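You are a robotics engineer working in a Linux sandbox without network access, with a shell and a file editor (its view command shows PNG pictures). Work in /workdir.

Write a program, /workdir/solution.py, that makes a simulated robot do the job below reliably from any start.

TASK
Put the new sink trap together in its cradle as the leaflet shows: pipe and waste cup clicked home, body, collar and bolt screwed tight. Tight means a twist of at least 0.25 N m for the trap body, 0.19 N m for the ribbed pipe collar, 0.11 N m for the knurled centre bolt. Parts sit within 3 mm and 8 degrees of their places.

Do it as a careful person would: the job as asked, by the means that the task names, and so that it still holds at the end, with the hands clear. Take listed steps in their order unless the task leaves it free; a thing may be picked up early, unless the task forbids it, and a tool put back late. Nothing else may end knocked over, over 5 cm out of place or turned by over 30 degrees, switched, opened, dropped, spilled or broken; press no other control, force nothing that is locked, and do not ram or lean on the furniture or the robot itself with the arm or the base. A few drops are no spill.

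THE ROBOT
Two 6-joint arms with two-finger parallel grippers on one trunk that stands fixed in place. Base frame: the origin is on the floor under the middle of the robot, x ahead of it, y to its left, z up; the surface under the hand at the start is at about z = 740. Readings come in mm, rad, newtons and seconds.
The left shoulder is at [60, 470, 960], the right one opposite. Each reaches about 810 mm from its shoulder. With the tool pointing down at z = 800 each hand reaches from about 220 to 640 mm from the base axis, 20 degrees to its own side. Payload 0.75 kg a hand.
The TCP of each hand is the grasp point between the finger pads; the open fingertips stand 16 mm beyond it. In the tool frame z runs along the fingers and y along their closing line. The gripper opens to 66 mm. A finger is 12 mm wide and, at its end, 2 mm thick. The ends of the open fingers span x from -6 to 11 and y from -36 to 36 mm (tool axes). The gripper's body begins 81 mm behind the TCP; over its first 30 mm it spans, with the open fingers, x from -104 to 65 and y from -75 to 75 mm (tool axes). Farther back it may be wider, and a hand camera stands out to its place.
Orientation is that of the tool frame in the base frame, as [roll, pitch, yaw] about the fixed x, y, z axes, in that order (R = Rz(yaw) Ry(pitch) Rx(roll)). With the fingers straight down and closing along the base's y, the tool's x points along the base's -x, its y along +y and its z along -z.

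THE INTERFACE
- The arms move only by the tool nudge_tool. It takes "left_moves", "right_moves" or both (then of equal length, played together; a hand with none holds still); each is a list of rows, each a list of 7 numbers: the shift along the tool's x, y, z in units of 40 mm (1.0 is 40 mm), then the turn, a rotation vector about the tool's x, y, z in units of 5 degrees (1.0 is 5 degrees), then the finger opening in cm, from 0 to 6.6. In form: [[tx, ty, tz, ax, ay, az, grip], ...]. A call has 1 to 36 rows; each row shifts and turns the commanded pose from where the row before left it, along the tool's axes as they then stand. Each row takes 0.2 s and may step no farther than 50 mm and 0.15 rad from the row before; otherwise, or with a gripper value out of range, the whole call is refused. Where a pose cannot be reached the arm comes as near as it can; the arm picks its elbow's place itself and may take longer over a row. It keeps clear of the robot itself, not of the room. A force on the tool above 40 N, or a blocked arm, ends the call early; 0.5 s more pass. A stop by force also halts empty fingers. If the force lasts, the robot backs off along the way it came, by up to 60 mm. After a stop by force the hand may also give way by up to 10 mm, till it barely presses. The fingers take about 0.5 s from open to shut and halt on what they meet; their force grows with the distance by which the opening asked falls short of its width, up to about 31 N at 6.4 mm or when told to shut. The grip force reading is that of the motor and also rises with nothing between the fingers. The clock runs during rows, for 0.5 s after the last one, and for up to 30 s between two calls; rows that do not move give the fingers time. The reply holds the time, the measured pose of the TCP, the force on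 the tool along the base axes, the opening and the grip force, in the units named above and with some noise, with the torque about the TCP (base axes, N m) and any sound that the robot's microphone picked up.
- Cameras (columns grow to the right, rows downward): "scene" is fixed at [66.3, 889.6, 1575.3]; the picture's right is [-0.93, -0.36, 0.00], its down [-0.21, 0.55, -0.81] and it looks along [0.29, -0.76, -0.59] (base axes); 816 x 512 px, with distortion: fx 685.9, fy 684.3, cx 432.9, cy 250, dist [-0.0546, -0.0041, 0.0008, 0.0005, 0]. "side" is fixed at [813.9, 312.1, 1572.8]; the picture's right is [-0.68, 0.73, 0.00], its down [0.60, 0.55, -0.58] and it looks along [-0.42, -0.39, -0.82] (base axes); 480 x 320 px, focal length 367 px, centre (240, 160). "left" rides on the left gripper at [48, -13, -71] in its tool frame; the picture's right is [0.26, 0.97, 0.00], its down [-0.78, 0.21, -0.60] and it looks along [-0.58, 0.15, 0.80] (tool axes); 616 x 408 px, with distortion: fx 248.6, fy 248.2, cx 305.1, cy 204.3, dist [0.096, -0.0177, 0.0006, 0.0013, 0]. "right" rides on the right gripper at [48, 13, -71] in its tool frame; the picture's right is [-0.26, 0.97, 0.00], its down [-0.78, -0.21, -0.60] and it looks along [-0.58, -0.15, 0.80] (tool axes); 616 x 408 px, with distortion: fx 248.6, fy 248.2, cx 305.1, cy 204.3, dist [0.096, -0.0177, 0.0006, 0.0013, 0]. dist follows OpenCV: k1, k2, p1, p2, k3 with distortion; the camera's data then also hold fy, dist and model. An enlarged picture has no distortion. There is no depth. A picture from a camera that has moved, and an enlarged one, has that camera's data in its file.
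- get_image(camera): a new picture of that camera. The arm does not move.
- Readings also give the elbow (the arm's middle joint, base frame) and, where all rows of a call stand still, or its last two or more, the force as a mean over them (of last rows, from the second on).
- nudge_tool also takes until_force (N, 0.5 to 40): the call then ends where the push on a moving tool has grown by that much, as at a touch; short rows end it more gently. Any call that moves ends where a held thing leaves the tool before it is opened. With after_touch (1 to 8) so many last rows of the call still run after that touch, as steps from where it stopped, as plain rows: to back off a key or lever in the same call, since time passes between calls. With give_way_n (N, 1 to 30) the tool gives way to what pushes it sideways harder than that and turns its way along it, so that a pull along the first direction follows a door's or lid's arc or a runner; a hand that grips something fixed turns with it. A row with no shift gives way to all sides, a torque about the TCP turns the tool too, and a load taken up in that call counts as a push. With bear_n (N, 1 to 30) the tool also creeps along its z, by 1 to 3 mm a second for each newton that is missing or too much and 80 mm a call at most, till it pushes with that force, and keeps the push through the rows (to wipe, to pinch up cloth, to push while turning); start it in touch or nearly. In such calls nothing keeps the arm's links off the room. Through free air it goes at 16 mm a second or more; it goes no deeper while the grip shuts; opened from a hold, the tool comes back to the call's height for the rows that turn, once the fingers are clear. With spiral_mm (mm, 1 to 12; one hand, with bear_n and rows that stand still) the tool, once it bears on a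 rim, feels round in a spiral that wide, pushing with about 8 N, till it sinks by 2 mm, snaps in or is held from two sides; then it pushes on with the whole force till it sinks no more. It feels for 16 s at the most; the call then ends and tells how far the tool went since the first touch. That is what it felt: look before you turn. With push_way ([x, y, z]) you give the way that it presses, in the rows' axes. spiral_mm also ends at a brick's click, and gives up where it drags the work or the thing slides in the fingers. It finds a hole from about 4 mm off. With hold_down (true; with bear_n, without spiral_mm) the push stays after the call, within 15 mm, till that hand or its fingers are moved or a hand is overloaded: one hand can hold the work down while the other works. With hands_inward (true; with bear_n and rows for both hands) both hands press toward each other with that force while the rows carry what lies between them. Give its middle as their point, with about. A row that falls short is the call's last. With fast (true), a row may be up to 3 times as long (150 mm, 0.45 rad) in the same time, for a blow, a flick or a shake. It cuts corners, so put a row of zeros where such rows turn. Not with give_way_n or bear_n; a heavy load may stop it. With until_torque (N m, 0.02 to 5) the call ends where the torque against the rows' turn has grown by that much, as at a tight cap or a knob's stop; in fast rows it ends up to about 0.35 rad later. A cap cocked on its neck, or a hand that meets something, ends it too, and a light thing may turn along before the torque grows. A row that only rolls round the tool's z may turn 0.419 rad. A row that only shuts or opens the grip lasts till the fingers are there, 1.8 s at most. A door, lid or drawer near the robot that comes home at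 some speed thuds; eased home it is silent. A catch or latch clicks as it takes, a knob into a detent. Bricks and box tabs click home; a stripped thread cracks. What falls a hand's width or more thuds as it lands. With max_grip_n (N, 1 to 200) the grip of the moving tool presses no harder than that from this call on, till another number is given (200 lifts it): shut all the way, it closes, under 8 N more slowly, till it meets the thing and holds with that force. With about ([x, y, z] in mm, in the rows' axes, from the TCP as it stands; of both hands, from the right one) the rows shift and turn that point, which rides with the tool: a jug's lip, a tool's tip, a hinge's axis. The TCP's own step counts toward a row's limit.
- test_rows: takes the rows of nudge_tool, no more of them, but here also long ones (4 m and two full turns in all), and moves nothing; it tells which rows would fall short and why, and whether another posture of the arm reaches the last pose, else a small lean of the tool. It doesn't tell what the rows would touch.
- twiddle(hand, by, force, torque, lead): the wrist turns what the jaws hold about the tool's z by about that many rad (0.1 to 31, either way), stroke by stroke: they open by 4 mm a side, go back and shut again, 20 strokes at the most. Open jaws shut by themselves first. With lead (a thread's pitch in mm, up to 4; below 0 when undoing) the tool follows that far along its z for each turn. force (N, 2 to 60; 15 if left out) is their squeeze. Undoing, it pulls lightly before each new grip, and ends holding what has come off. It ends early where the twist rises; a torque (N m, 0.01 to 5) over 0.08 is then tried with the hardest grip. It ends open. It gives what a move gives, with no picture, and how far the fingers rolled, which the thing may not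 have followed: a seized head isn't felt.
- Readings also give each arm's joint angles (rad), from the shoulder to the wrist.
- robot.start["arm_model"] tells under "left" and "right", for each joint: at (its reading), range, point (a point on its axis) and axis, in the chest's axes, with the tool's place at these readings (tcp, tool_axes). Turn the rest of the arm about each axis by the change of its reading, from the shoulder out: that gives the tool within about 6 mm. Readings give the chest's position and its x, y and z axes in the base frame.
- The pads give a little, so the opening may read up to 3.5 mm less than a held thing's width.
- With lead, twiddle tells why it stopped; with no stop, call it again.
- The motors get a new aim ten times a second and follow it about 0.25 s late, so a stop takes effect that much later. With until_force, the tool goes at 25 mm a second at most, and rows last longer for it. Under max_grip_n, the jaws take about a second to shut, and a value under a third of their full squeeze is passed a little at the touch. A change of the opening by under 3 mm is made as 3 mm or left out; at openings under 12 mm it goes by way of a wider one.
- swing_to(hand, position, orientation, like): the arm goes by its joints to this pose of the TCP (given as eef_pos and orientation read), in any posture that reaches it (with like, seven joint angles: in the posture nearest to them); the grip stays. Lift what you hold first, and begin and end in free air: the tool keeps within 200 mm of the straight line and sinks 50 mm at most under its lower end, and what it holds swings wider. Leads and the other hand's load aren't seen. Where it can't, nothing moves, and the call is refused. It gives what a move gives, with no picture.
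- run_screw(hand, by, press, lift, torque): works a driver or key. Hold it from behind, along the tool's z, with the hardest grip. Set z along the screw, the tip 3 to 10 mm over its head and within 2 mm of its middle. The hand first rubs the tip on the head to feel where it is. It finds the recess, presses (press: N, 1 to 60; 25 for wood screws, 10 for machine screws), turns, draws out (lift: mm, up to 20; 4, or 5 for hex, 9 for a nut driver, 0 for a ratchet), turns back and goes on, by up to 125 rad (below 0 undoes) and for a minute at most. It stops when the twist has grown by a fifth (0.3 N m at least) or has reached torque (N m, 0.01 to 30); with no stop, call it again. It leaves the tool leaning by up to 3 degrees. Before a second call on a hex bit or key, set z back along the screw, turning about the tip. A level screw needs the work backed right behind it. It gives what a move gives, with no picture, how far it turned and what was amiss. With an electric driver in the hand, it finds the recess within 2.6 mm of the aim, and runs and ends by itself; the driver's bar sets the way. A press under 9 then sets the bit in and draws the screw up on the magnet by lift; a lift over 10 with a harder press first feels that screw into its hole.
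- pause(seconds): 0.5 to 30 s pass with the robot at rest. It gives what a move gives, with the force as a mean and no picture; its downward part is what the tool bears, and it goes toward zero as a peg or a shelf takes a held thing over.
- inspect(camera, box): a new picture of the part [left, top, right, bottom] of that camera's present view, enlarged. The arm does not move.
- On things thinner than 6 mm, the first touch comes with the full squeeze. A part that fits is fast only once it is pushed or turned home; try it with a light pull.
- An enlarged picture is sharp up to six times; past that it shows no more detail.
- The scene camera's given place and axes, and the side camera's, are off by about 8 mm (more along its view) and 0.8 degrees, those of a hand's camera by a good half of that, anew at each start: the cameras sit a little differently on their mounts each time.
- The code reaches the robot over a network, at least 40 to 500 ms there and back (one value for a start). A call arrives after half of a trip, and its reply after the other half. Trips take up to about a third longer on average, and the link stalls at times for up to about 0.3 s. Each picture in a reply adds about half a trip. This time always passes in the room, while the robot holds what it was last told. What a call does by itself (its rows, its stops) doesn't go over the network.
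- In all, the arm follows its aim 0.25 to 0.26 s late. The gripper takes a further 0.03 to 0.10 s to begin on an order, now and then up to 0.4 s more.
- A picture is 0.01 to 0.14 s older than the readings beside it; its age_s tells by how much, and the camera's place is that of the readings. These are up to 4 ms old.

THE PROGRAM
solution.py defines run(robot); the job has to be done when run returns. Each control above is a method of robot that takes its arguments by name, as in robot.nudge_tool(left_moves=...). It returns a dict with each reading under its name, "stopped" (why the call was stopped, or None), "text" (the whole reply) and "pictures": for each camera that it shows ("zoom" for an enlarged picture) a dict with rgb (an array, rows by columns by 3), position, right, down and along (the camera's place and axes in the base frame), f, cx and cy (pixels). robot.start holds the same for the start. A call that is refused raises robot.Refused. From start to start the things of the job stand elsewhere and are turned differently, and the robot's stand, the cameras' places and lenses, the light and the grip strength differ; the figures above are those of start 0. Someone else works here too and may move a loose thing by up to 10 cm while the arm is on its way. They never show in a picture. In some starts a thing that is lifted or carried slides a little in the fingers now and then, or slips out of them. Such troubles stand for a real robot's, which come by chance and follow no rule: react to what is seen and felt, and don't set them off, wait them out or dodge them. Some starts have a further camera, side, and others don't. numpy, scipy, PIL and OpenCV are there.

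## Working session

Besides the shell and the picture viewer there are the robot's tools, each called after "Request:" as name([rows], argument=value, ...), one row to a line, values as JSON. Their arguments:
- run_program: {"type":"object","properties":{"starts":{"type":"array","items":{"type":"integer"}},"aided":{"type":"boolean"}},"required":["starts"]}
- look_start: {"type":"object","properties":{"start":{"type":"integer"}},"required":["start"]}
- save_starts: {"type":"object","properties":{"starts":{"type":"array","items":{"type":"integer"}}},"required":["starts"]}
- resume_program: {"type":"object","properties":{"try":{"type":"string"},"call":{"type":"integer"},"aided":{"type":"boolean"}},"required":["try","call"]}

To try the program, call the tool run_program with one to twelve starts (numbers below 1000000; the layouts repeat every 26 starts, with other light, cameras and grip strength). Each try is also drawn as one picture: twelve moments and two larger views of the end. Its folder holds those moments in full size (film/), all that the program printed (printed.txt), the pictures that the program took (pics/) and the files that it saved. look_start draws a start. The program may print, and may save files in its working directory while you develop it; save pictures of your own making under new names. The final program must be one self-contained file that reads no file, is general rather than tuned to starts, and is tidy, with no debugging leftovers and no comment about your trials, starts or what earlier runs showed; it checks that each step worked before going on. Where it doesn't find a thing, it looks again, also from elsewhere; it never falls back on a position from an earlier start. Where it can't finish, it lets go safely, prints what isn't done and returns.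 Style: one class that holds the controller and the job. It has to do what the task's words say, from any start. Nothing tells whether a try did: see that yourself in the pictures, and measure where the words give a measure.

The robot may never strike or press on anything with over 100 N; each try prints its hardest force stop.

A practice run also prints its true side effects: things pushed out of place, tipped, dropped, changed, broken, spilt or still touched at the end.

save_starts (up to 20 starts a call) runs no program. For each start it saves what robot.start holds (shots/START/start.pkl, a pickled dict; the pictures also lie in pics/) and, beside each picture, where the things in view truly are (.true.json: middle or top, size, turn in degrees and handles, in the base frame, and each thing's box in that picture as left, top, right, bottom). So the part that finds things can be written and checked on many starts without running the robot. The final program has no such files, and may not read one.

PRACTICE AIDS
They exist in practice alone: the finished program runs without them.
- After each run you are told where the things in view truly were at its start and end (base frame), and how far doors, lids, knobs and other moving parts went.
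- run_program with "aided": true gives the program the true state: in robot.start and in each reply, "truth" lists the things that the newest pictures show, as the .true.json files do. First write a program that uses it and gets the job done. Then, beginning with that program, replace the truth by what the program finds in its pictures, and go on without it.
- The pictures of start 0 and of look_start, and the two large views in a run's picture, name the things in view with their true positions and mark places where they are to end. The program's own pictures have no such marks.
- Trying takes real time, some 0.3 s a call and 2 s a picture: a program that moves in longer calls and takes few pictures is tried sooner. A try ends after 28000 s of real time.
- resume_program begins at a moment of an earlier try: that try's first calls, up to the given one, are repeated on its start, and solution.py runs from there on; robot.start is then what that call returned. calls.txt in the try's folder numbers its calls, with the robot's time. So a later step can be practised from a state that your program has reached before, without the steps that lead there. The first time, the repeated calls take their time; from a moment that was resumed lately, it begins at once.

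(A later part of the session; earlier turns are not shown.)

View /workdir/pics/scenes0.png

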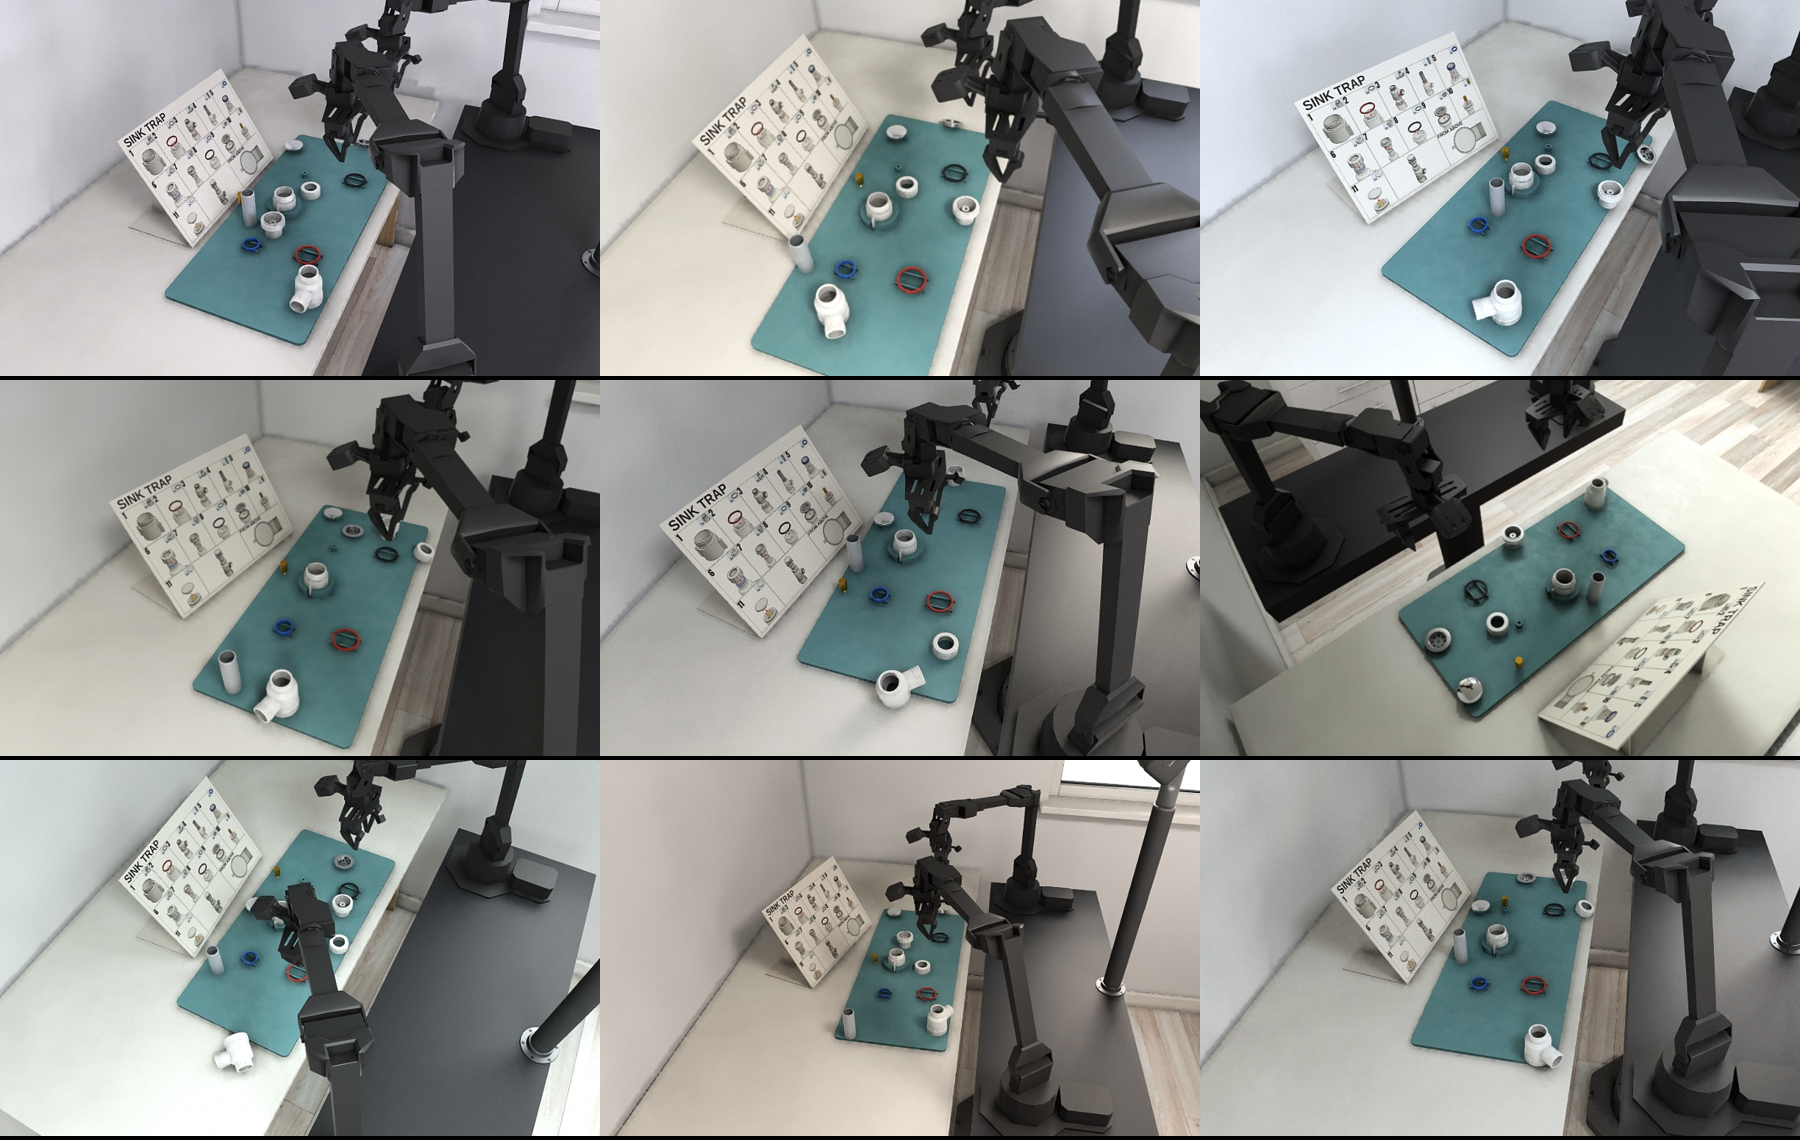

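View /workdir/runs/003_start0/pics/001_zoom.png

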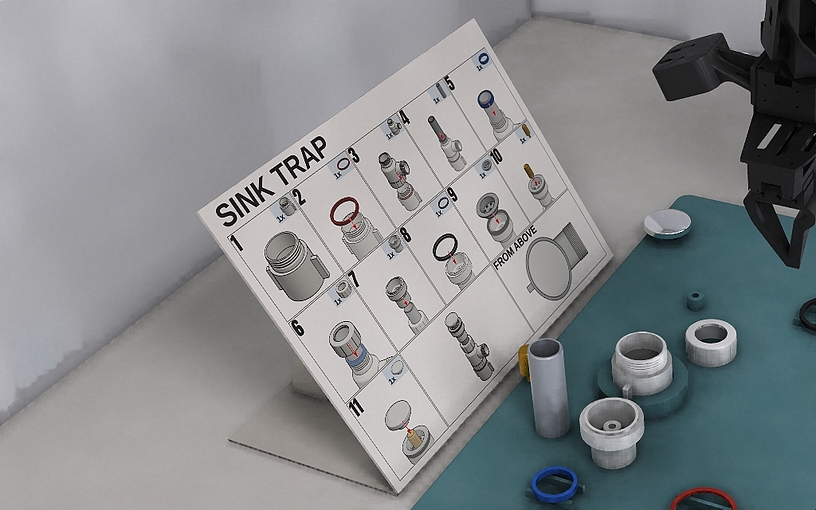

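View /workdir/runs/003_start0/pics/002_zoom.png

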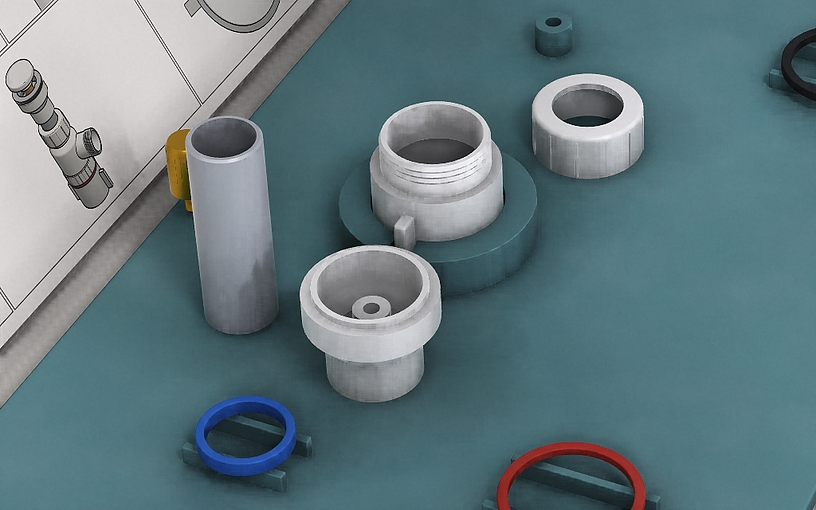

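View /workdir/runs/003_start0/pics/003_zoom.png

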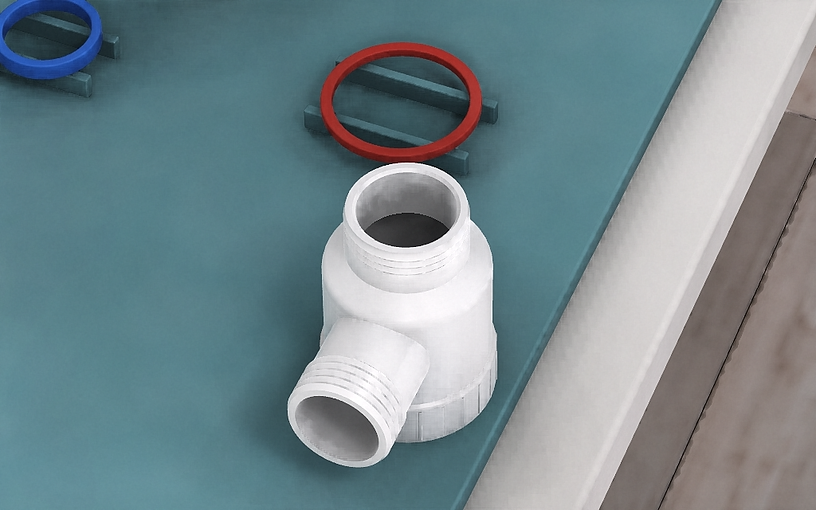

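View /workdir/runs/003_start0/pics/007_zoom.png

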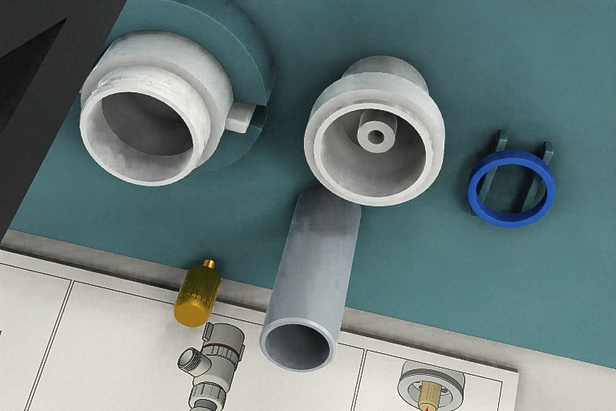

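```bash
cd /workdir; cat > solution.py <<'E'
import numpy as np
def run(robot):
    for y in (40,115,190,235):
        for x in (125,225,290):
            robot.inspect(camera="scene", box=[x,y,x+130,y+82])
E
```

```text
(no output)
```

Request:
run_program(starts=[2])

```text
start 2: the program ran to its end; ended at 6 s after 12 calls; force stops 0; side effects: none; picture: runs/004_start2/film.png
truly, at the start (base frame, mm): red bowl seal middle [400.0, 135.0, 761.0], turned -90.0 degrees; blue pipe washer middle [535.0, 155.0, 762.0], turned -90.0 degrees; black waste gasket middle [395.0, -180.0, 761.0], turned -90.0 degrees; waste flange middle [308.0, -271.0, 755.0], turned 29.0 degrees; domed stopper middle [577.0, -217.0, 761.0], turned 103.0 degrees; trap body middle [385.0, 298.0, 790.0], turned 50.0 degrees; tail pipe middle [527.0, 92.0, 797.0], turned 9.0 degrees; ribbed pipe collar middle [509.0, -93.0, 761.0], turned 180.0 degrees; waste cup middle [326.0, -70.0, 773.0], turned 12.0 degrees; knurled centre bolt middle [608.0, -62.0, 770.0], turned -16.0 degrees; teal trap board middle [480.0, -5.0, 755.0], turned -90.0 degrees; trap bowl middle [525.0, -5.0, 778.0], turned -90.0 degrees
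truly, at the end (base frame, mm): red bowl seal middle [400.0, 135.0, 761.0], turned -90.0 degrees; blue pipe washer middle [535.0, 155.0, 762.0], turned -90.0 degrees; black waste gasket middle [395.0, -180.0, 761.0], turned -90.0 degrees; waste flange middle [308.0, -271.0, 755.0], turned 29.0 degrees; domed stopper middle [577.0, -217.0, 761.0], turned 103.0 degrees; trap body middle [385.0, 298.0, 790.0], turned 50.0 degrees; tail pipe middle [527.0, 92.0, 797.0], turned 9.0 degrees; ribbed pipe collar middle [509.0, -93.0, 761.0], turned 180.0 degrees; waste cup middle [326.0, -70.0, 773.0], turned 12.0 degrees; knurled centre bolt middle [608.0, -62.0, 770.0], turned -16.0 degrees; teal trap board middle [480.0, -5.0, 755.0], turned -90.0 degrees; trap bowl middle [525.0, -5.0, 778.0], turned -90.0 degrees
```

```bash
cd /workdir; python3 - <<'E'
import json,cv2,numpy as np,glob
# mosaic into one virtual pinhole at 6x
fs=sorted(glob.glob('runs/004_start2/pics/*zoom.json'))
base=json.load(open('runs/004_start2/pics/000_scene.json'))
S=6
W=np.zeros((512*S,816*S,3),np.uint8)
for f in fs:
    j=json.load(open(f)); im=cv2.imread(f[:-4]+'png')
    k=base['f']*S/j['f']
    M=np.array([[k,0,base['cx']*S-k*j['cx']],[0,k,base['cy']*S-k*j['cy']]])
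    w=cv2.warpAffine(im,M,(816*S,512*S)); m=cv2.warpAffine(np.ones(im.shape[:2],np.uint8),M,(816*S,512*S),flags=cv2.INTER_NEAREST)
    m=cv2.erode(m,np.ones((3,3)))
    W[m>0]=w[m>0]
cv2.imwrite('pics/mosaic.png',W)
cv2.imwrite('pics/mosaic_s.png',W[200:2000,600:2600][::2,::2])
E
```

```text
(no output)
```

View /workdir/pics/mosaic_s.png

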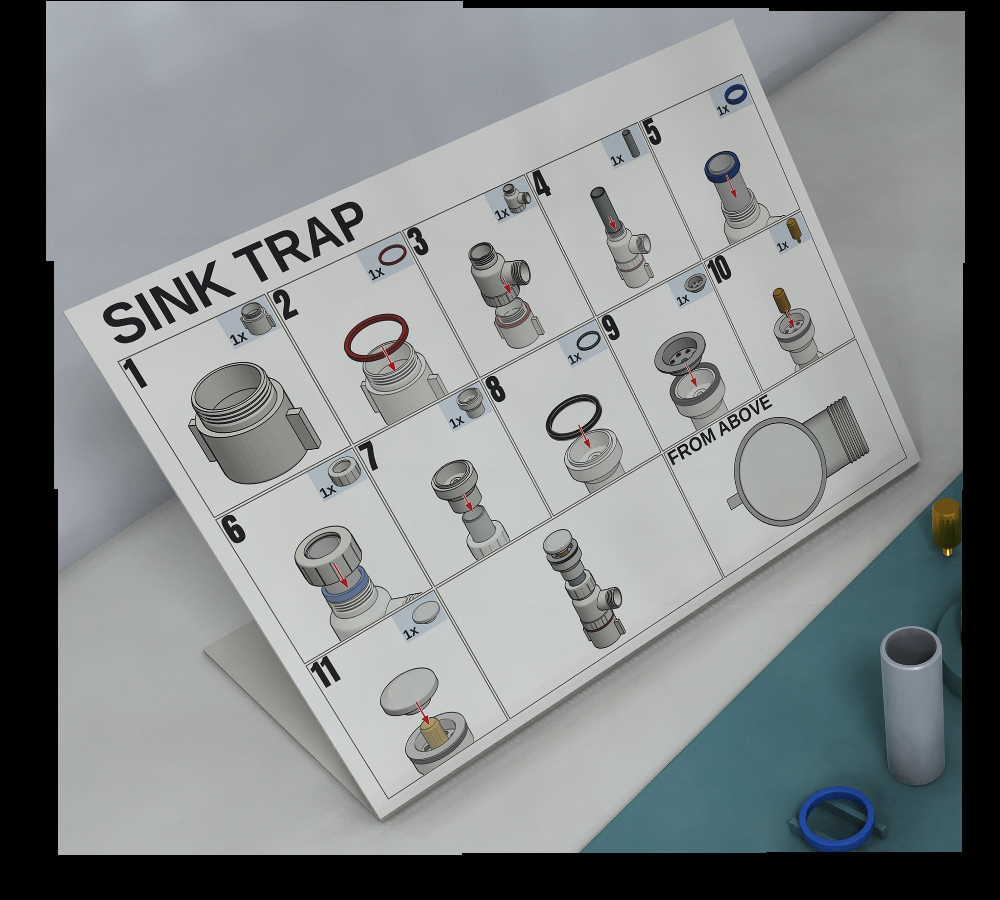

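```bash
cd /workdir; python3 - <<'E'
import cv2,numpy as np
W=cv2.imread('pics/mosaic.png')
src=np.float32([[65,312],[733,19],[919,461],[381,819]])*2+np.float32([600,200])
dst=np.float32([[0,0],[2100,0],[2100,1485],[0,1485]])
H=cv2.getPerspectiveTransform(src,dst)
cv2.imwrite('pics/leaflet.png',cv2.warpPerspective(W,H,(2100,1485),flags=cv2.INTER_CUBIC))
E
```

```text
(no output)
```

View /workdir/pics/leaflet.png

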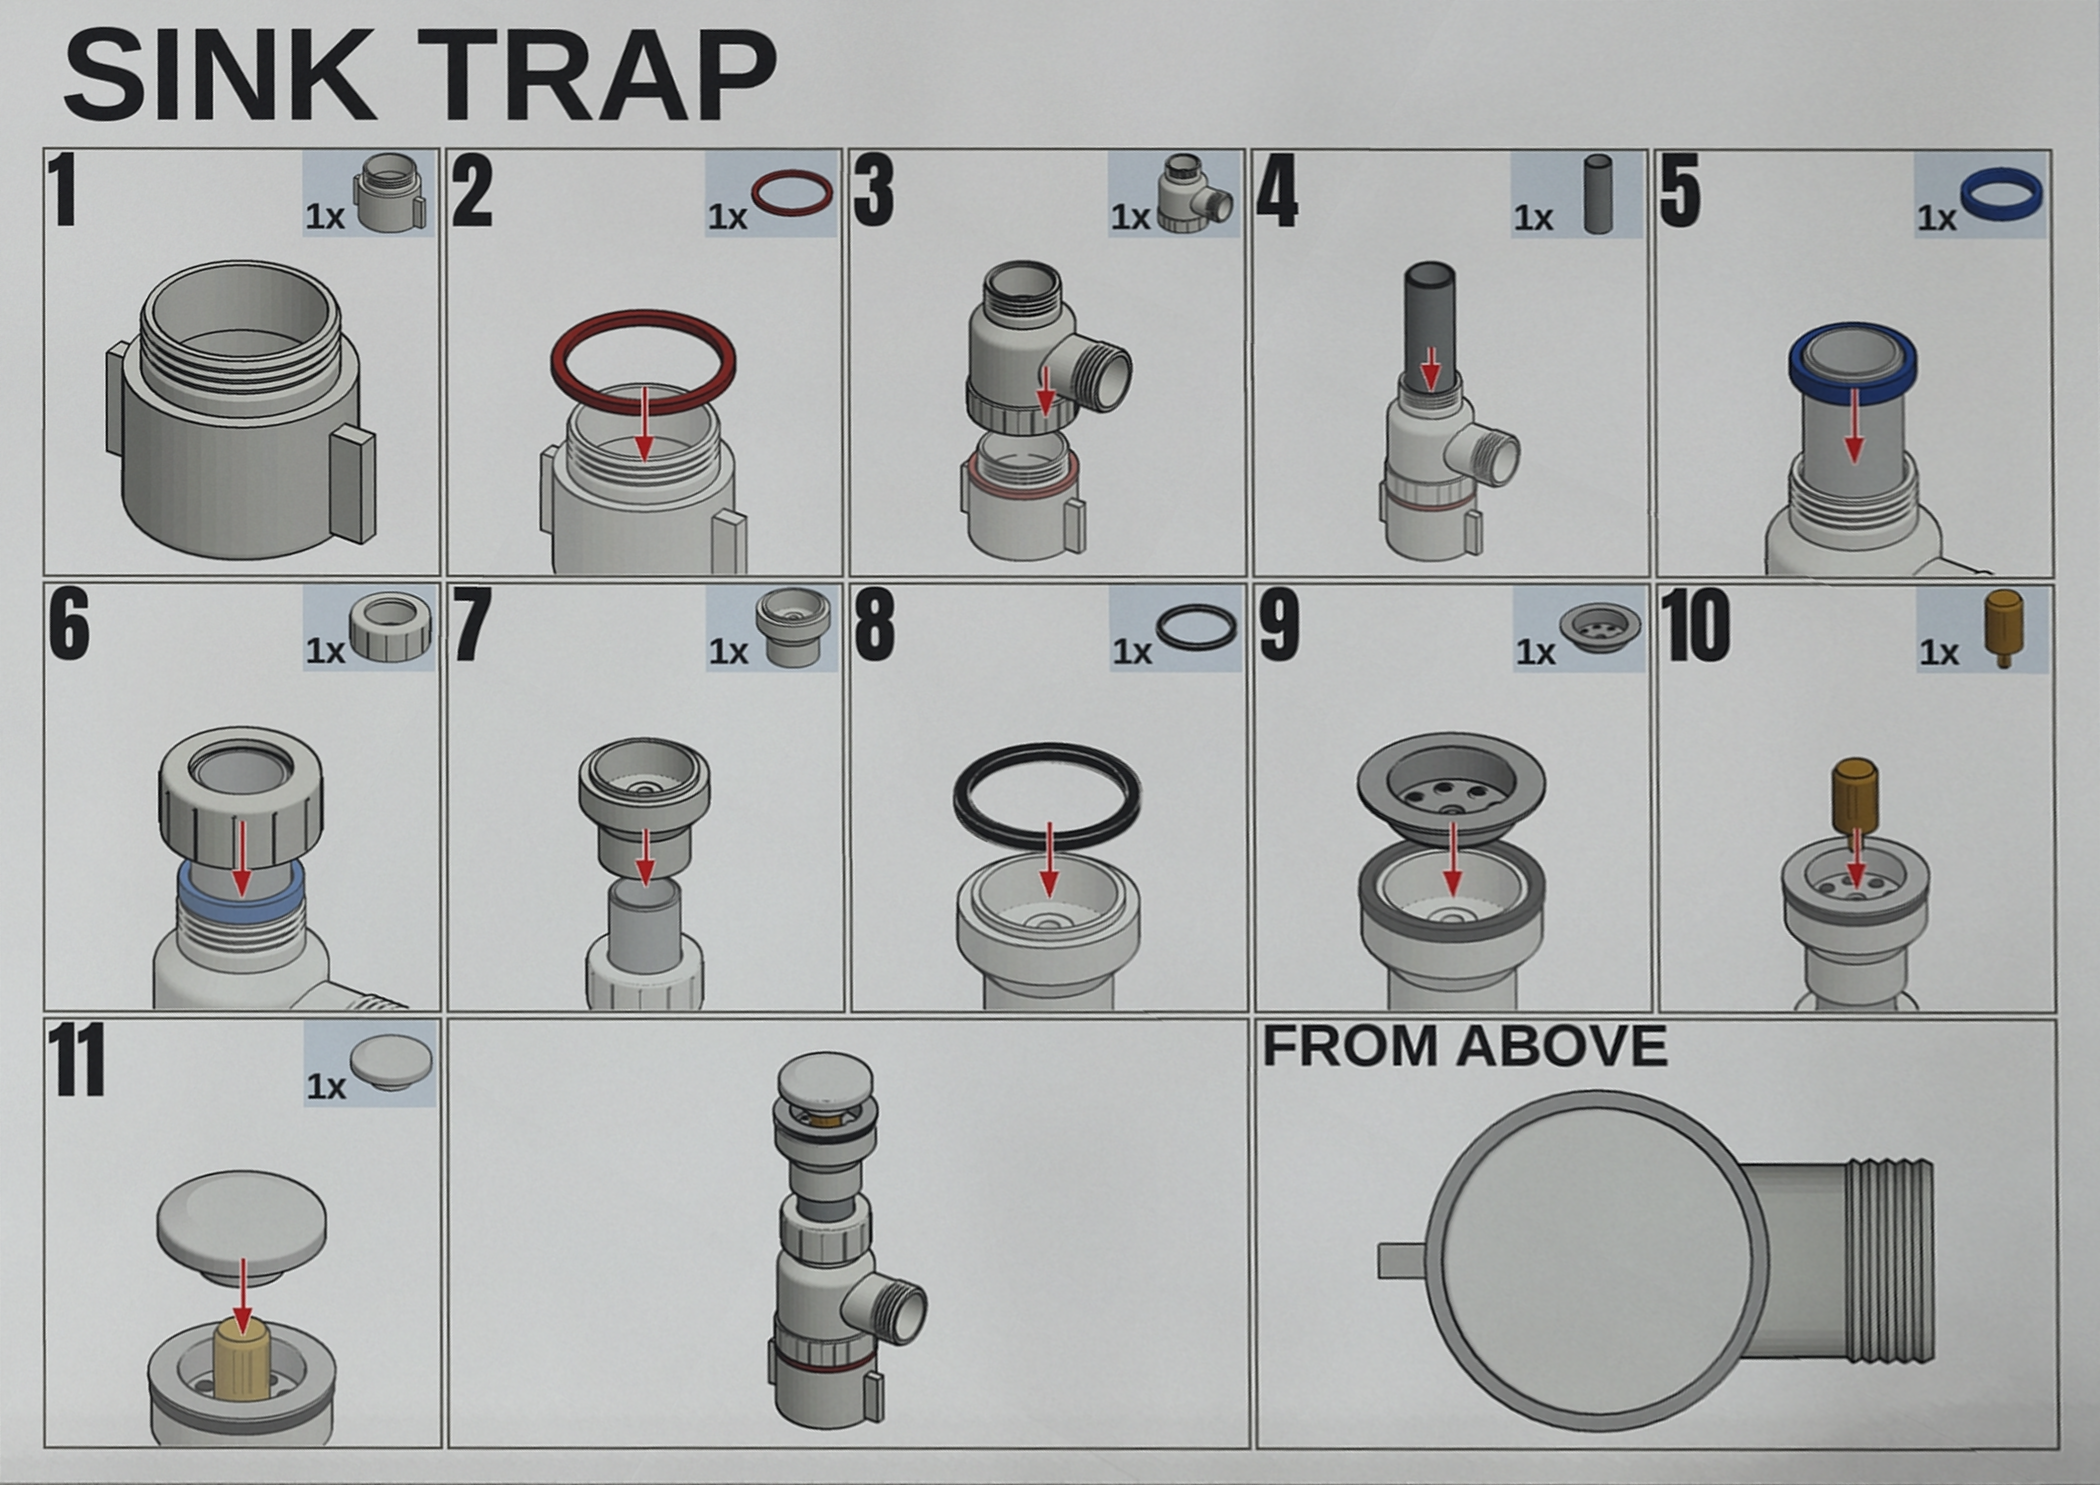

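```bash
cd /workdir; mkdir -p dev; cat > solution.py <<'E'
import numpy as np, time, os, sys
def run(robot):
    print(os.getcwd(), sys.version, os.cpu_count(), os.path.exists('/workdir/dev'))
    def show(tag,r):
        print(tag, round(time.time()-t0,1), r['t'], r['left_eef_pos'], r['left_orientation'], r['left_contact_force'], r['left_joint angles'], r['stopped'], list(r.get('pictures',{})))
    t0=time.time()
    r=robot.nudge_tool(left_moves=[[0,0,0,0,0,0,6.6]]); show('zero',r); print(r['text']); print(list(r))
    r=robot.nudge_tool(left_moves=[[0,0,0,0,0,0,6.6]]); show('zero',r)
    r=robot.nudge_tool(left_moves=[[0,.5,0,0,0,0,6.6]]*5); show('y+100',r)
    r=robot.nudge_tool(left_moves=[[0,0,0,0,0,0,6.6]]*3); show('zero',r)
    r=robot.nudge_tool(left_moves=[[0,0,.5,0,0,0,6.6]]*5); show('down100',r)
    r=robot.pause(seconds=1); show('pause',r); print(r['text'])
    for i in range(8):
        r=robot.nudge_tool(left_moves=[[-.025,0,0,0,0,0,6.6]]); show('x+1',r)
    for i in range(8):
        r=robot.nudge_tool(left_moves=[[.025,0,0,0,0,0,6.6]]); show('x-1',r)
    r=robot.test_rows(left_moves=[[-5,-5,0,0,0,0,6.6]]); print(r['text']); print(list(r))
    r=robot.get_image(camera='left'); print(r['text']); print(list(r))
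E
```

```text
(no output)
```

Request:
run_program(starts=[0])

```text
start 0: the program ran to its end; ended at 20 s after 24 calls; force stops 0; side effects: none; picture: runs/005_start0/film.png
truly, at the start (base frame, mm): red bowl seal middle [400.0, 135.0, 761.0], turned -90.0 degrees; blue pipe washer middle [535.0, 155.0, 762.0], turned -90.0 degrees; black waste gasket middle [395.0, -180.0, 761.0], turned -90.0 degrees; waste flange middle [432.0, -384.0, 752.0], turned 83.0 degrees; domed stopper middle [621.0, -272.0, 761.0], turned 25.0 degrees; trap body middle [351.0, 257.0, 790.0], turned 91.0 degrees; tail pipe middle [581.0, 76.0, 797.0], turned -137.0 degrees; ribbed pipe collar middle [489.0, -90.0, 761.0], turned -108.0 degrees; waste cup middle [511.0, 87.0, 773.0], turned -76.0 degrees; knurled centre bolt middle [635.0, 23.0, 770.0], turned -77.0 degrees; trap bowl middle [525.0, -5.0, 778.0], turned -90.0 degrees; teal trap board middle [480.0, -5.0, 755.0], turned -90.0 degrees
truly, at the end (base frame, mm): red bowl seal middle [400.0, 135.0, 761.0], turned -90.0 degrees; blue pipe washer middle [535.0, 155.0, 762.0], turned -90.0 degrees; black waste gasket middle [395.0, -180.0, 761.0], turned -90.0 degrees; waste flange middle [432.0, -384.0, 752.0], turned 83.0 degrees; domed stopper middle [621.0, -272.0, 761.0], turned 25.0 degrees; trap body middle [351.0, 257.0, 790.0], turned 91.0 degrees; tail pipe middle [581.0, 76.0, 797.0], turned -137.0 degrees; ribbed pipe collar middle [489.0, -90.0, 761.0], turned -108.0 degrees; waste cup middle [511.0, 87.0, 773.0], turned -76.0 degrees; knurled centre bolt middle [635.0, 23.0, 770.0], turned -77.0 degrees; teal trap board middle [480.0, -5.0, 755.0], turned -90.0 degrees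; trap bowl middle [525.0, -5.0, 778.0], turned -90.0 degrees
 1.405, -0.002, 1.618, 0.876]
right_elbow: [123.0, -395.3, 1250.3]
chest position: [-0.1, 0.0, 960.2]
chest axes: [[1.0, 0.0, 0.0], [0.0, 1.0, 0.0], [0.0, 0.0, 1.0]]
x+1 3.5 8.2 [342.5, 191.1, 942.3] [-3.138, 0.004, -3.14] [-1.9, 1.7, -0.4] [0.778, 0.187, 0.0, 1.731, 0.002, 1.22, 0.78] None []
x+1 3.9 9.0 [342.2, 191.3, 941.2] [3.141, 0.0, -3.14] [-2.4, 1.5, -1.7] [0.778, 0.188, 0.0, 1.731, 0.002, 1.222, 0.78] None []
x+1 4.2 9.8 [343.3, 192.2, 940.5] [3.14, -0.002, -3.14] [-3.2, 2.1, -0.1] [0.775, 0.19, 0.0, 1.73, 0.002, 1.223, 0.777] None []
x+1 4.5 10.6 [343.5, 192.2, 940.6] [3.14, -0.002, -3.14] [-2.6, 2.5, 0.0] [0.775, 0.19, 0.0, 1.73, 0.002, 1.223, 0.775] None []
x+1 4.8 11.3 [344.2, 192.3, 941.1] [3.14, -0.002, -3.14] [-2.3, 1.9, -1.1] [0.773, 0.192, 0.0, 1.726, 0.002, 1.225, 0.775] None []
x+1 5.5 12.1 [345.3, 191.9, 941.1] [3.14, -0.002, -3.14] [-3.5, 3.4, -1.0] [0.773, 0.195, 0.0, 1.721, 0.002, 1.227, 0.773] None []
x+1 5.8 12.9 [346.2, 192.1, 941.5] [3.14, -0.002, -3.14] [-3.5, 2.7, -1.4] [0.771, 0.197, 0.0, 1.719, 0.002, 1.229, 0.771] None []
x+1 6.1 13.7 [347.1, 191.0, 942.0] [3.14, -0.002, -3.14] [-3.1, 2.3, -0.6] [0.77, 0.201, 0.0, 1.712, 0.002, 1.232, 0.771] None []
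x-1 6.4 14.4 [347.2, 190.9, 942.1] [3.141, -0.002, -3.138] [-1.1, 1.6, -0.2] [0.77, 0.201, 0.0, 1.712, 0.002, 1.232, 0.771] None []
x-1 6.7 15.2 [347.3, 190.9, 942.1] [3.141, -0.002, -3.138] [-0.6, 0.7, -0.6] [0.77, 0.201, 0.0, 1.71, 0.002, 1.232, 0.771] None []
x-1 7.0 16.0 [347.3, 190.9, 942.0] [3.14, -0.002, -3.138] [-0.3, 1.0, 1.0] [0.77, 0.201, 0.0, 1.712, 0.002, 1.232, 0.771] None []
x-1 7.3 16.8 [346.9, 190.8, 941.6] [3.141, -0.002, -3.14] [1.4, -0.6, 1.4] [0.771, 0.201, 0.0, 1.712, 0.002, 1.23, 0.771] None []
x-1 8.0 17.5 [346.6, 190.6, 941.4] [3.14, -0.002, -3.14] [0.6, -1.3, 1.2] [0.771, 0.201, 0.0, 1.714, 0.002, 1.23, 0.773] None []
x-1 8.3 18.3 [344.6, 191.4, 939.6] [3.136, -0.005, -3.14] [2.7, -1.3, 1.6] [0.775, 0.201, 0.0, 1.719, 0.002, 1.229, 0.775] None []
x-1 8.6 19.1 [344.1, 191.4, 939.3] [3.137, -0.007, -3.14] [1.2, -1.6, 0.8] [0.775, 0.201, 0.0, 1.721, 0.002, 1.229, 0.775] None []
x-1 8.9 19.8 [343.8, 191.1, 939.1] [3.137, -0.007, -3.14] [1.8, -1.6, 0.2] [0.777, 0.201, 0.0, 1.723, 0.002, 1.229, 0.777] None []
left hand would fall short: row 1 (row 1: the arm is stretched; short by 103.0 mm and 0.0 rad; no clear posture reaches the last pose from here)
['stopped', 'text', 'left hand would fall short', 'pictures']
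taken
['stopped', 'text', 'taken', 'pictures']
```

```bash
cd /workdir; cat runs/005*/printed.txt; ls runs/005*/pics | wc -l
```

```text
/workdir/runs/005_start0 3.13.15 (main, Aug  5 2026, 12:25:43) [GCC 15.3.0] 2 True
zero 0.4 0.8 [342.9, 90.2, 1036.6] [3.133, -0.005, -3.141] [1.8, -1.5, 1.8] [0.93, 0.421, 0.0, 1.059, 0.0, 1.672, 0.93] None []
t: 0.8
left_eef_pos: [342.9, 90.2, 1036.6]
left_orientation: [3.133, -0.005, -3.141]
left_contact_force: [1.8, -1.5, 1.8]
left_mean force: [1.24, -1.64, 0.86]
left_ft_torque: [0.05, 0.07, 0.04]
left_finger_gap: 66.1
left_grip_force: 0.0
left_joint angles: [0.93, 0.421, 0.0, 1.059, 0.0, 1.672, 0.93]
left_elbow: [166.2, 327.9, 1209.0]
right_eef_pos: [313.0, -166.0, 1060.7]
right_orientation: [-3.131, -0.005, 3.141]
right_contact_force: [0.1, -0.6, 0.7]
right_mean force: [0.21, 0.34, -0.01]
right_ft_torque: [0.01, 0.01, 0.01]
right_finger_gap: 66.1
right_grip_force: 0.0
right_joint angles: [0.878, 0.131, 0.0, 1.405, -0.002, 1.618, 0.876]
right_elbow: [123.0, -395.3, 1250.3]
left joints allow a turn about the tool's z of: [3.84, -2.094]
chest position: [-0.1, 0.0, 960.2]
chest axes: [[1.0, 0.0, 0.0], [0.0, 1.0, 0.0], [0.0, 0.0, 1.0]]
['stopped', 'text', 't', 'left_eef_pos', 'left_orientation', 'left_contact_force', 'left_mean force', 'left_ft_torque', 'left_finger_gap', 'left_grip_force', 'left_joint angles', 'left_elbow', 'right_eef_pos', 'right_orientation', 'right_contact_force', 'right_mean force', 'right_ft_torque', 'right_finger_gap', 'right_grip_force', 'right_joint angles', 'right_elbow', "left joints allow a turn about the tool's z of", 'chest position', 'chest axes', 'pictures']
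zero 0.7 1.6 [342.9, 90.2, 1036.5] [3.133, -0.005, -3.141] [1.6, -1.7, 1.0] [0.93, 0.421, 0.0, 1.059, 0.0, 1.672, 0.93] None []
y+100 1.3 3.1 [342.8, 188.3, 1031.7] [3.124, -0.017, 3.141] [3.8, -3.3, 1.4] [0.784, 0.154, 0.0, 1.471, 0.002, 1.543, 0.784] None []
zero 1.8 4.3 [342.2, 188.5, 1031.6] [3.124, -0.017, 3.141] [2.8, -3.7, 1.0] [0.784, 0.152, 0.0, 1.475, 0.002, 1.541, 0.782] None []
down100 2.3 5.9 [342.4, 190.9, 944.7] [-3.135, 0.007, -3.14] [1.2, 0.0, 1.5] [0.78, 0.182, 0.0, 1.73, 0.002, 1.222, 0.78] None []
pause 3.2 7.5 [342.4, 191.0, 942.7] [-3.136, 0.005, -3.14] [-0.5, 0.0, -0.1] [0.778, 0.185, 0.0, 1.731, 0.002, 1.22, 0.78] None []
t: 7.5
left_eef_pos: [342.4, 191.0, 942.7]
left_orientation: [-3.136, 0.005, -3.14]
left_contact_force: [-0.5, 0.0, -0.1]
left_mean force: [-0.64, 0.21, 0.89]
left_ft_torque: [-0.04, -0.06, -0.02]
left_finger_gap: 66.1
left_grip_force: 0.0
left_joint angles: [0.778, 0.185, 0.0, 1.731, 0.002, 1.22, 0.78]
left_elbow: [141.0, 389.9, 1244.0]
right_eef_pos: [313.1, -165.9, 1060.7]
right_orientation: [-3.131, -0.005, 3.141]
right_contact_force: [-0.1, -0.4, -0.8]
right_mean force: [0.0, -0.17, -0.06]
right_ft_torque: [-0.01, 0.04, -0.02]
right_finger_gap: 66.1
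right_grip_force: 0.0
right_joint angles: [0.878, 0.131, 0.0, 1.405, -0.002, 1.618, 0.876]
right_elbow: [123.0, -395.3, 1250.3]
chest position: [-0.1, 0.0, 960.2]
chest axes: [[1.0, 0.0, 0.0], [0.0, 1.0, 0.0], [0.0, 0.0, 1.0]]
x+1 3.5 8.2 [342.5, 191.1, 942.3] [-3.138, 0.004, -3.14] [-1.9, 1.7, -0.4] [0.778, 0.187, 0.0, 1.731, 0.002, 1.22, 0.78] None []
x+1 3.9 9.0 [342.2, 191.3, 941.2] [3.141, 0.0, -3.14] [-2.4, 1.5, -1.7] [0.778, 0.188, 0.0, 1.731, 0.002, 1.222, 0.78] None []
x+1 4.2 9.8 [343.3, 192.2, 940.5] [3.14, -0.002, -3.14] [-3.2, 2.1, -0.1] [0.775, 0.19, 0.0, 1.73, 0.002, 1.223, 0.777] None []
x+1 4.5 10.6 [343.5, 192.2, 940.6] [3.14, -0.002, -3.14] [-2.6, 2.5, 0.0] [0.775, 0.19, 0.0, 1.73, 0.002, 1.223, 0.775] None []
x+1 4.8 11.3 [344.2, 192.3, 941.1] [3.14, -0.002, -3.14] [-2.3, 1.9, -1.1] [0.773, 0.192, 0.0, 1.726, 0.002, 1.225, 0.775] None []
x+1 5.5 12.1 [345.3, 191.9, 941.1] [3.14, -0.002, -3.14] [-3.5, 3.4, -1.0] [0.773, 0.195, 0.0, 1.721, 0.002, 1.227, 0.773] None []
x+1 5.8 12.9 [346.2, 192.1, 941.5] [3.14, -0.002, -3.14] [-3.5, 2.7, -1.4] [0.771, 0.197, 0.0, 1.719, 0.002, 1.229, 0.771] None []
x+1 6.1 13.7 [347.1, 191.0, 942.0] [3.14, -0.002, -3.14] [-3.1, 2.3, -0.6] [0.77, 0.201, 0.0, 1.712, 0.002, 1.232, 0.771] None []
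x-1 6.4 14.4 [347.2, 190.9, 942.1] [3.141, -0.002, -3.138] [-1.1, 1.6, -0.2] [0.77, 0.201, 0.0, 1.712, 0.002, 1.232, 0.771] None []
x-1 6.7 15.2 [347.3, 190.9, 942.1] [3.141, -0.002, -3.138] [-0.6, 0.7, -0.6] [0.77, 0.201, 0.0, 1.71, 0.002, 1.232, 0.771] None []
x-1 7.0 16.0 [347.3, 190.9, 942.0] [3.14, -0.002, -3.138] [-0.3, 1.0, 1.0] [0.77, 0.201, 0.0, 1.712, 0.002, 1.232, 0.771] None []
x-1 7.3 16.8 [346.9, 190.8, 941.6] [3.141, -0.002, -3.14] [1.4, -0.6, 1.4] [0.771, 0.201, 0.0, 1.712, 0.002, 1.23, 0.771] None []
x-1 8.0 17.5 [346.6, 190.6, 941.4] [3.14, -0.002, -3.14] [0.6, -1.3, 1.2] [0.771, 0.201, 0.0, 1.714, 0.002, 1.23, 0.773] None []
x-1 8.3 18.3 [344.6, 191.4, 939.6] [3.136, -0.005, -3.14] [2.7, -1.3, 1.6] [0.775, 0.201, 0.0, 1.719, 0.002, 1.229, 0.775] None []
x-1 8.6 19.1 [344.1, 191.4, 939.3] [3.137, -0.007, -3.14] [1.2, -1.6, 0.8] [0.775, 0.201, 0.0, 1.721, 0.002, 1.229, 0.775] None []
x-1 8.9 19.8 [343.8, 191.1, 939.1] [3.137, -0.007, -3.14] [1.8, -1.6, 0.2] [0.777, 0.201, 0.0, 1.723, 0.002, 1.229, 0.777] None []
left hand would fall short: row 1 (row 1: the arm is stretched; short by 103.0 mm and 0.0 rad; no clear posture reaches the last pose from here)
['stopped', 'text', 'left hand would fall short', 'pictures']
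taken
['stopped', 'text', 'taken', 'pictures']
10
```

```bash
cd /workdir; cat > dev/kin.py <<'E'
import numpy as np
from scipy.spatial.transform import Rotation as Rot
def Rz(a): c,s=np.cos(a),np.sin(a); return np.array([[c,-s,0],[s,c,0],[0,0,1.]])
def Ry(a): c,s=np.cos(a),np.sin(a); return np.array([[c,0,s],[0,1,0],[-s,0,c]])
def Rx(a): c,s=np.cos(a),np.sin(a); return np.array([[1,0,0],[0,c,-s],[0,s,c]])
def mk(R=np.eye(3),p=(0,0,0)):
    T=np.eye(4); T[:3,:3]=R; T[:3,3]=p; return T
def inv(T): return mk(T[:3,:3].T,-T[:3,:3].T@T[:3,3])
def rv(R): return Rot.from_matrix(R).as_rotvec()
def vr(v): return Rot.from_rotvec(v).as_matrix()
SH={'left':np.array([60,470,960.]),'right':np.array([60,-470,960.])}
SG={'left':np.array([-1,1,1,-1,1,-1.]),'right':np.ones(6)}
L1=np.hypot(300,60); A1=np.arctan2(60,300); L2=300.; L3=199.8
LO=np.array([-3.054,-1.815,0.035,-3.054,-1.8326,-3.054]); HI=np.array([3.054,1.2217,3.107,3.054,2.199,3.054])
def fk(h,q):
    R1=Rz(q[0]); e=SH[h]+R1@Ry(q[1]+A1)@[0,0,L1]
    R3=R1@Ry(q[1]+q[2]); w=e+R3[:,2]*L2
    R=R3@Rz(q[3])@Ry(q[4])@Rz(q[5]); return mk(R,w+R[:,2]*L3)
def ik(h,T,near=None):
    w=T[:3,3]-T[:3,2]*L3-SH[h]; d=np.linalg.norm(w)
    if d>L1+L2-1: return None
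    q1=np.arctan2(w[1],w[0]); ph=np.arctan2(np.hypot(w[0],w[1]),w[2])
    a=np.arccos((L1**2+d*d-L2**2)/(2*L1*d)); b=np.arccos((L2**2+d*d-L1**2)/(2*L2*d))
    q2=ph-a-A1; q3=ph+b-q2
    M=(Rz(q1)@Ry(q2+q3)).T@T[:3,:3]
    q5=np.arccos(np.clip(M[2,2],-1,1)); q4=np.arctan2(M[1,2],M[0,2]); q6=np.arctan2(M[2,1],-M[2,0])
    wr=lambda x:(x+np.pi)%(2*np.pi)-np.pi
    S=[np.array([q1,q2,q3,q4,q5,q6]),np.array([q1,q2,q3,wr(q4+np.pi),-q5,wr(q6+np.pi)])]
    S=[s for s in S if (s>LO).all() and (s<HI).all()]
    if not S: return None
    if near is None: near=np.zeros(6); near[4]=1
    return min(S,key=lambda s:np.abs(s-near)[3:].sum())
def tool(p,az,tilt,roll=0.):
    return mk(Rz(az)@Ry(np.pi-tilt)@Rz(roll),p)
def readT(r,h): return mk(Rot.from_euler('xyz',r[h+'_orientation']).as_matrix(),r[h+'_eef_pos'])
def readq(r,h): return np.delete(np.array(r[h+'_joint angles']),2)*SG[h]
def radial(h,p): return np.arctan2(p[1]-SH[h][1],p[0]-SH[h][0])
class Bot:
    def __init__(s,robot):
        s.r=robot; s.last=robot.start
        s.cmd={h:readT(s.last,h) for h in SH}; s.grip={h:6.6 for h in SH}; s.log=[]
    def T(s,h): return readT(s.last,h)
    def q(s,h): return readq(s.last,h)
    def play(s,h,poses,**kw):
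        for i in range(0,len(poses),36):
            rows=[]; c=s.cmd[h]
            for P in poses[i:i+36]:
                D=inv(c)@P; rows.append([*(D[:3,3]/40),*(rv(D[:3,:3])/np.radians(5)),s.grip[h]]); c=P
            r=s.r.nudge_tool(**{h+'_moves':[[float(x) for x in w] for w in rows]},**kw); s.last=r; s.cmd[h]=c
            if r['stopped']:
                print('STOP',h,r['stopped']); s.cmd[h]=s.T(h); break
        return r
    def line(s,h,T,step=25,ang=.1,hold=0,**kw):
        A=s.cmd[h]; d=T[:3,3]-A[:3,3]; w=rv(A[:3,:3].T@T[:3,:3])
        n=int(max(1,np.ceil(np.linalg.norm(d)/step),np.ceil(np.linalg.norm(w)/ang)))
        return s.play(h,[mk(A[:3,:3]@vr(w*k/n),A[:3,3]+d*k/n) for k in range(1,n+1)]+[T]*hold,**kw)
    def joint(s,h,T,hold=1,**kw):
        qa=ik(h,s.cmd[h],s.q(h)); qb=ik(h,T,qa)
        if qb is None: print('unreachable',h,T[:3,3]); return None
        n=int(max(1,np.ceil(np.abs(qb-qa).max()/.12)))
        while True:
            P=[fk(h,qa+(qb-qa)*k/n) for k in range(n+1)]
            if all(np.linalg.norm(a[:3,3]-b[:3,3])<40 and np.linalg.norm(rv(a[:3,:3].T@b[:3,:3]))<.13 for a,b in zip(P,P[1:])): break
            n+=1
        return s.play(h,P[1:]+[T]*hold,**kw)
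    def fingers(s,h,g,**kw):
        s.grip[h]=g; return s.play(h,[s.cmd[h]],**kw)
E
python3 - <<'E'
import sys; sys.path.insert(0,'dev')
from kin import *
import pickle
for s in range(0,26,5):
    st=pickle.load(open(f'shots/{s}/start.pkl','rb'))
    for h in SH:
        m=st['arm_model'][h]; q=np.delete(np.array(m['at']),2)*SG[h]
        T=fk(h,q); print(s,h,np.round(T[:3,3]-[0,0,960]-m['tcp'],2),np.round(np.degrees(rv(T[:3,:3].T@np.array(m['tool_axes']).T)),2),np.round(readT(st,h)[:3,3]-fk(h,readq(st,h))[:3,3],1), np.round(ik(h,T)-q,4))
        p=st['pictures'][h]; C=mk(np.c_[p['right'],p['down'],p['along']],p['position']); X=inv(readT(st,h))@C
        print('    cam',np.round(X[:3,3],1),np.round(X[:3,:3].T.ravel(),3),p['f'],p['fy'],p['cx'],p['cy'],p['dist'],p['rgb'].shape)
E
```

```text
0 left [ 0.2  -0.39 -0.17] [-0.01 -0.04 -0.05] [-0.3  0.1 -0. ] [ 0. -0.  0. -0.  0.  0.]
    cam [ 47.8 -13.3 -70.8] [ 0.259  0.966 -0.001 -0.775  0.207 -0.597 -0.577  0.155  0.802] 248.6 248.2 305.1 204.3 [ 0.096  -0.0177  0.0006  0.0013  0.    ] (408, 616, 3)
0 right [ 0.26  0.36 -0.17] [-0.   -0.04  0.04] [-0.1 -0.3  0.6] [ 0.  0. -0.  0.  0.  0.]
    cam [ 47.5  12.9 -71.4] [-0.254  0.967 -0.    -0.775 -0.204 -0.598 -0.578 -0.152  0.802] 248.6 248.2 305.1 204.3 [ 0.096  -0.0177  0.0006  0.0013  0.    ] (408, 616, 3)
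5 left [ 0.14 -0.29 -0.18] [ 0.   -0.05 -0.05] [-0.6 -0.   0.2] [ 0.  0. -0.  0.  0.  0.]
    cam [ 47.7 -12.  -70.7] [ 0.256  0.967 -0.    -0.777  0.205 -0.595 -0.575  0.153  0.804] 248.6 248.2 305.1 204.3 [ 0.096  -0.0177  0.0006  0.0013  0.    ] (408, 616, 3)
5 right [ 0.33  0.18 -0.14] [-0.   -0.04  0.04] [-0.4 -0.2  0.2] [ 0.  0. -0.  0.  0.  0.]
    cam [ 48.5  12.6 -71.5] [-0.256  0.967  0.001 -0.777 -0.205 -0.595 -0.576 -0.153  0.803] 248.6 248.2 305.1 204.3 [ 0.096  -0.0177  0.0006  0.0013  0.    ] (408, 616, 3)
10 left [ 0.36 -0.05 -0.11] [ 0.   -0.04 -0.04] [-0.7  0.5 -0.1] [ 0. -0.  0.  0.  0.  0.]
    cam [ 48.1 -13.  -70.6] [ 0.256  0.967  0.    -0.776  0.205 -0.597 -0.577  0.153  0.802] 248.6 248.2 305.1 204.3 [ 0.096  -0.0177  0.0006  0.0013  0.    ] (408, 616, 3)
10 right [ 0.13  0.35 -0.28] [ 0.   -0.05  0.05] [-0.2 -0.6  0.5] [ 0.  0. -0.  0.  0.  0.]
    cam [ 47.6  12.9 -71.4] [-0.254  0.967 -0.    -0.776 -0.204 -0.597 -0.577 -0.152  0.803] 248.6 248.2 305.1 204.3 [ 0.096  -0.0177  0.0006  0.0013  0.    ] (408, 616, 3)
15 left [ 0.22 -0.34 -0.16] [ 0.   -0.05 -0.05] [-0.5  0.3 -0.3] [ 0. -0.  0. -0.  0.  0.]
    cam [ 48.5 -12.3 -70.6] [ 0.256  0.967  0.001 -0.775  0.206 -0.597 -0.577  0.152  0.802] 248.6 248.2 305.1 204.3 [ 0.096  -0.0177  0.0006  0.0013  0.    ] (408, 616, 3)
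15 right [ 0.2   0.33 -0.19] [ 0.   -0.05  0.05] [-0.2 -0.3  0.5] [-0. -0.  0. -0.  0. -0.]
    cam [ 48.4  12.3 -71.5] [-0.256  0.967 -0.    -0.775 -0.205 -0.598 -0.578 -0.153  0.801] 248.6 248.2 305.1 204.3 [ 0.096  -0.0177  0.0006  0.0013  0.    ] (408, 616, 3)
20 left [ 0.35 -0.31 -0.14] [-0.01 -0.05 -0.05] [-0.3  0.   0.7] [ 0.  0. -0. -0.  0. -0.]
    cam [ 47.3 -13.1 -70.7] [ 0.257  0.967 -0.001 -0.775  0.205 -0.598 -0.578  0.155  0.801] 248.6 248.2 305.1 204.3 [ 0.096  -0.0177  0.0006  0.0013  0.    ] (408, 616, 3)
20 right [ 0.13  0.4  -0.11] [-0.01 -0.05  0.04] [ 0.2 -0.7  0.5] [ 0. -0.  0. -0. -0. -0.]
    cam [ 48.5  13.5 -71.8] [-0.256  0.967 -0.002 -0.775 -0.206 -0.597 -0.578 -0.151  0.802] 248.6 248.2 305.1 204.3 [ 0.096  -0.0177  0.0006  0.0013  0.    ] (408, 616, 3)
25 left [ 0.2  -0.26 -0.06] [ 0.   -0.06 -0.05] [-0.2  0.3 -0.1] [ 0.  0. -0.  0.  0.  0.]
    cam [ 48.6 -12.3 -70.5] [ 0.255  0.967  0.002 -0.776  0.205 -0.597 -0.577  0.151  0.802] 248.6 248.2 305.1 204.3 [ 0.096  -0.0177  0.0006  0.0013  0.    ] (408, 616, 3)
25 right [ 0.14  0.3  -0.26] [ 0.01 -0.05  0.05] [-0.2 -0.4  0.2] [-0.  0.  0.  0. -0.  0.]
    cam [ 48.2  12.1 -71.5] [-0.256  0.967  0.    -0.775 -0.205 -0.598 -0.578 -0.153  0.802] 248.6 248.2 305.1 204.3 [ 0.096  -0.0177  0.0006  0.0013  0.    ] (408, 616, 3)
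```

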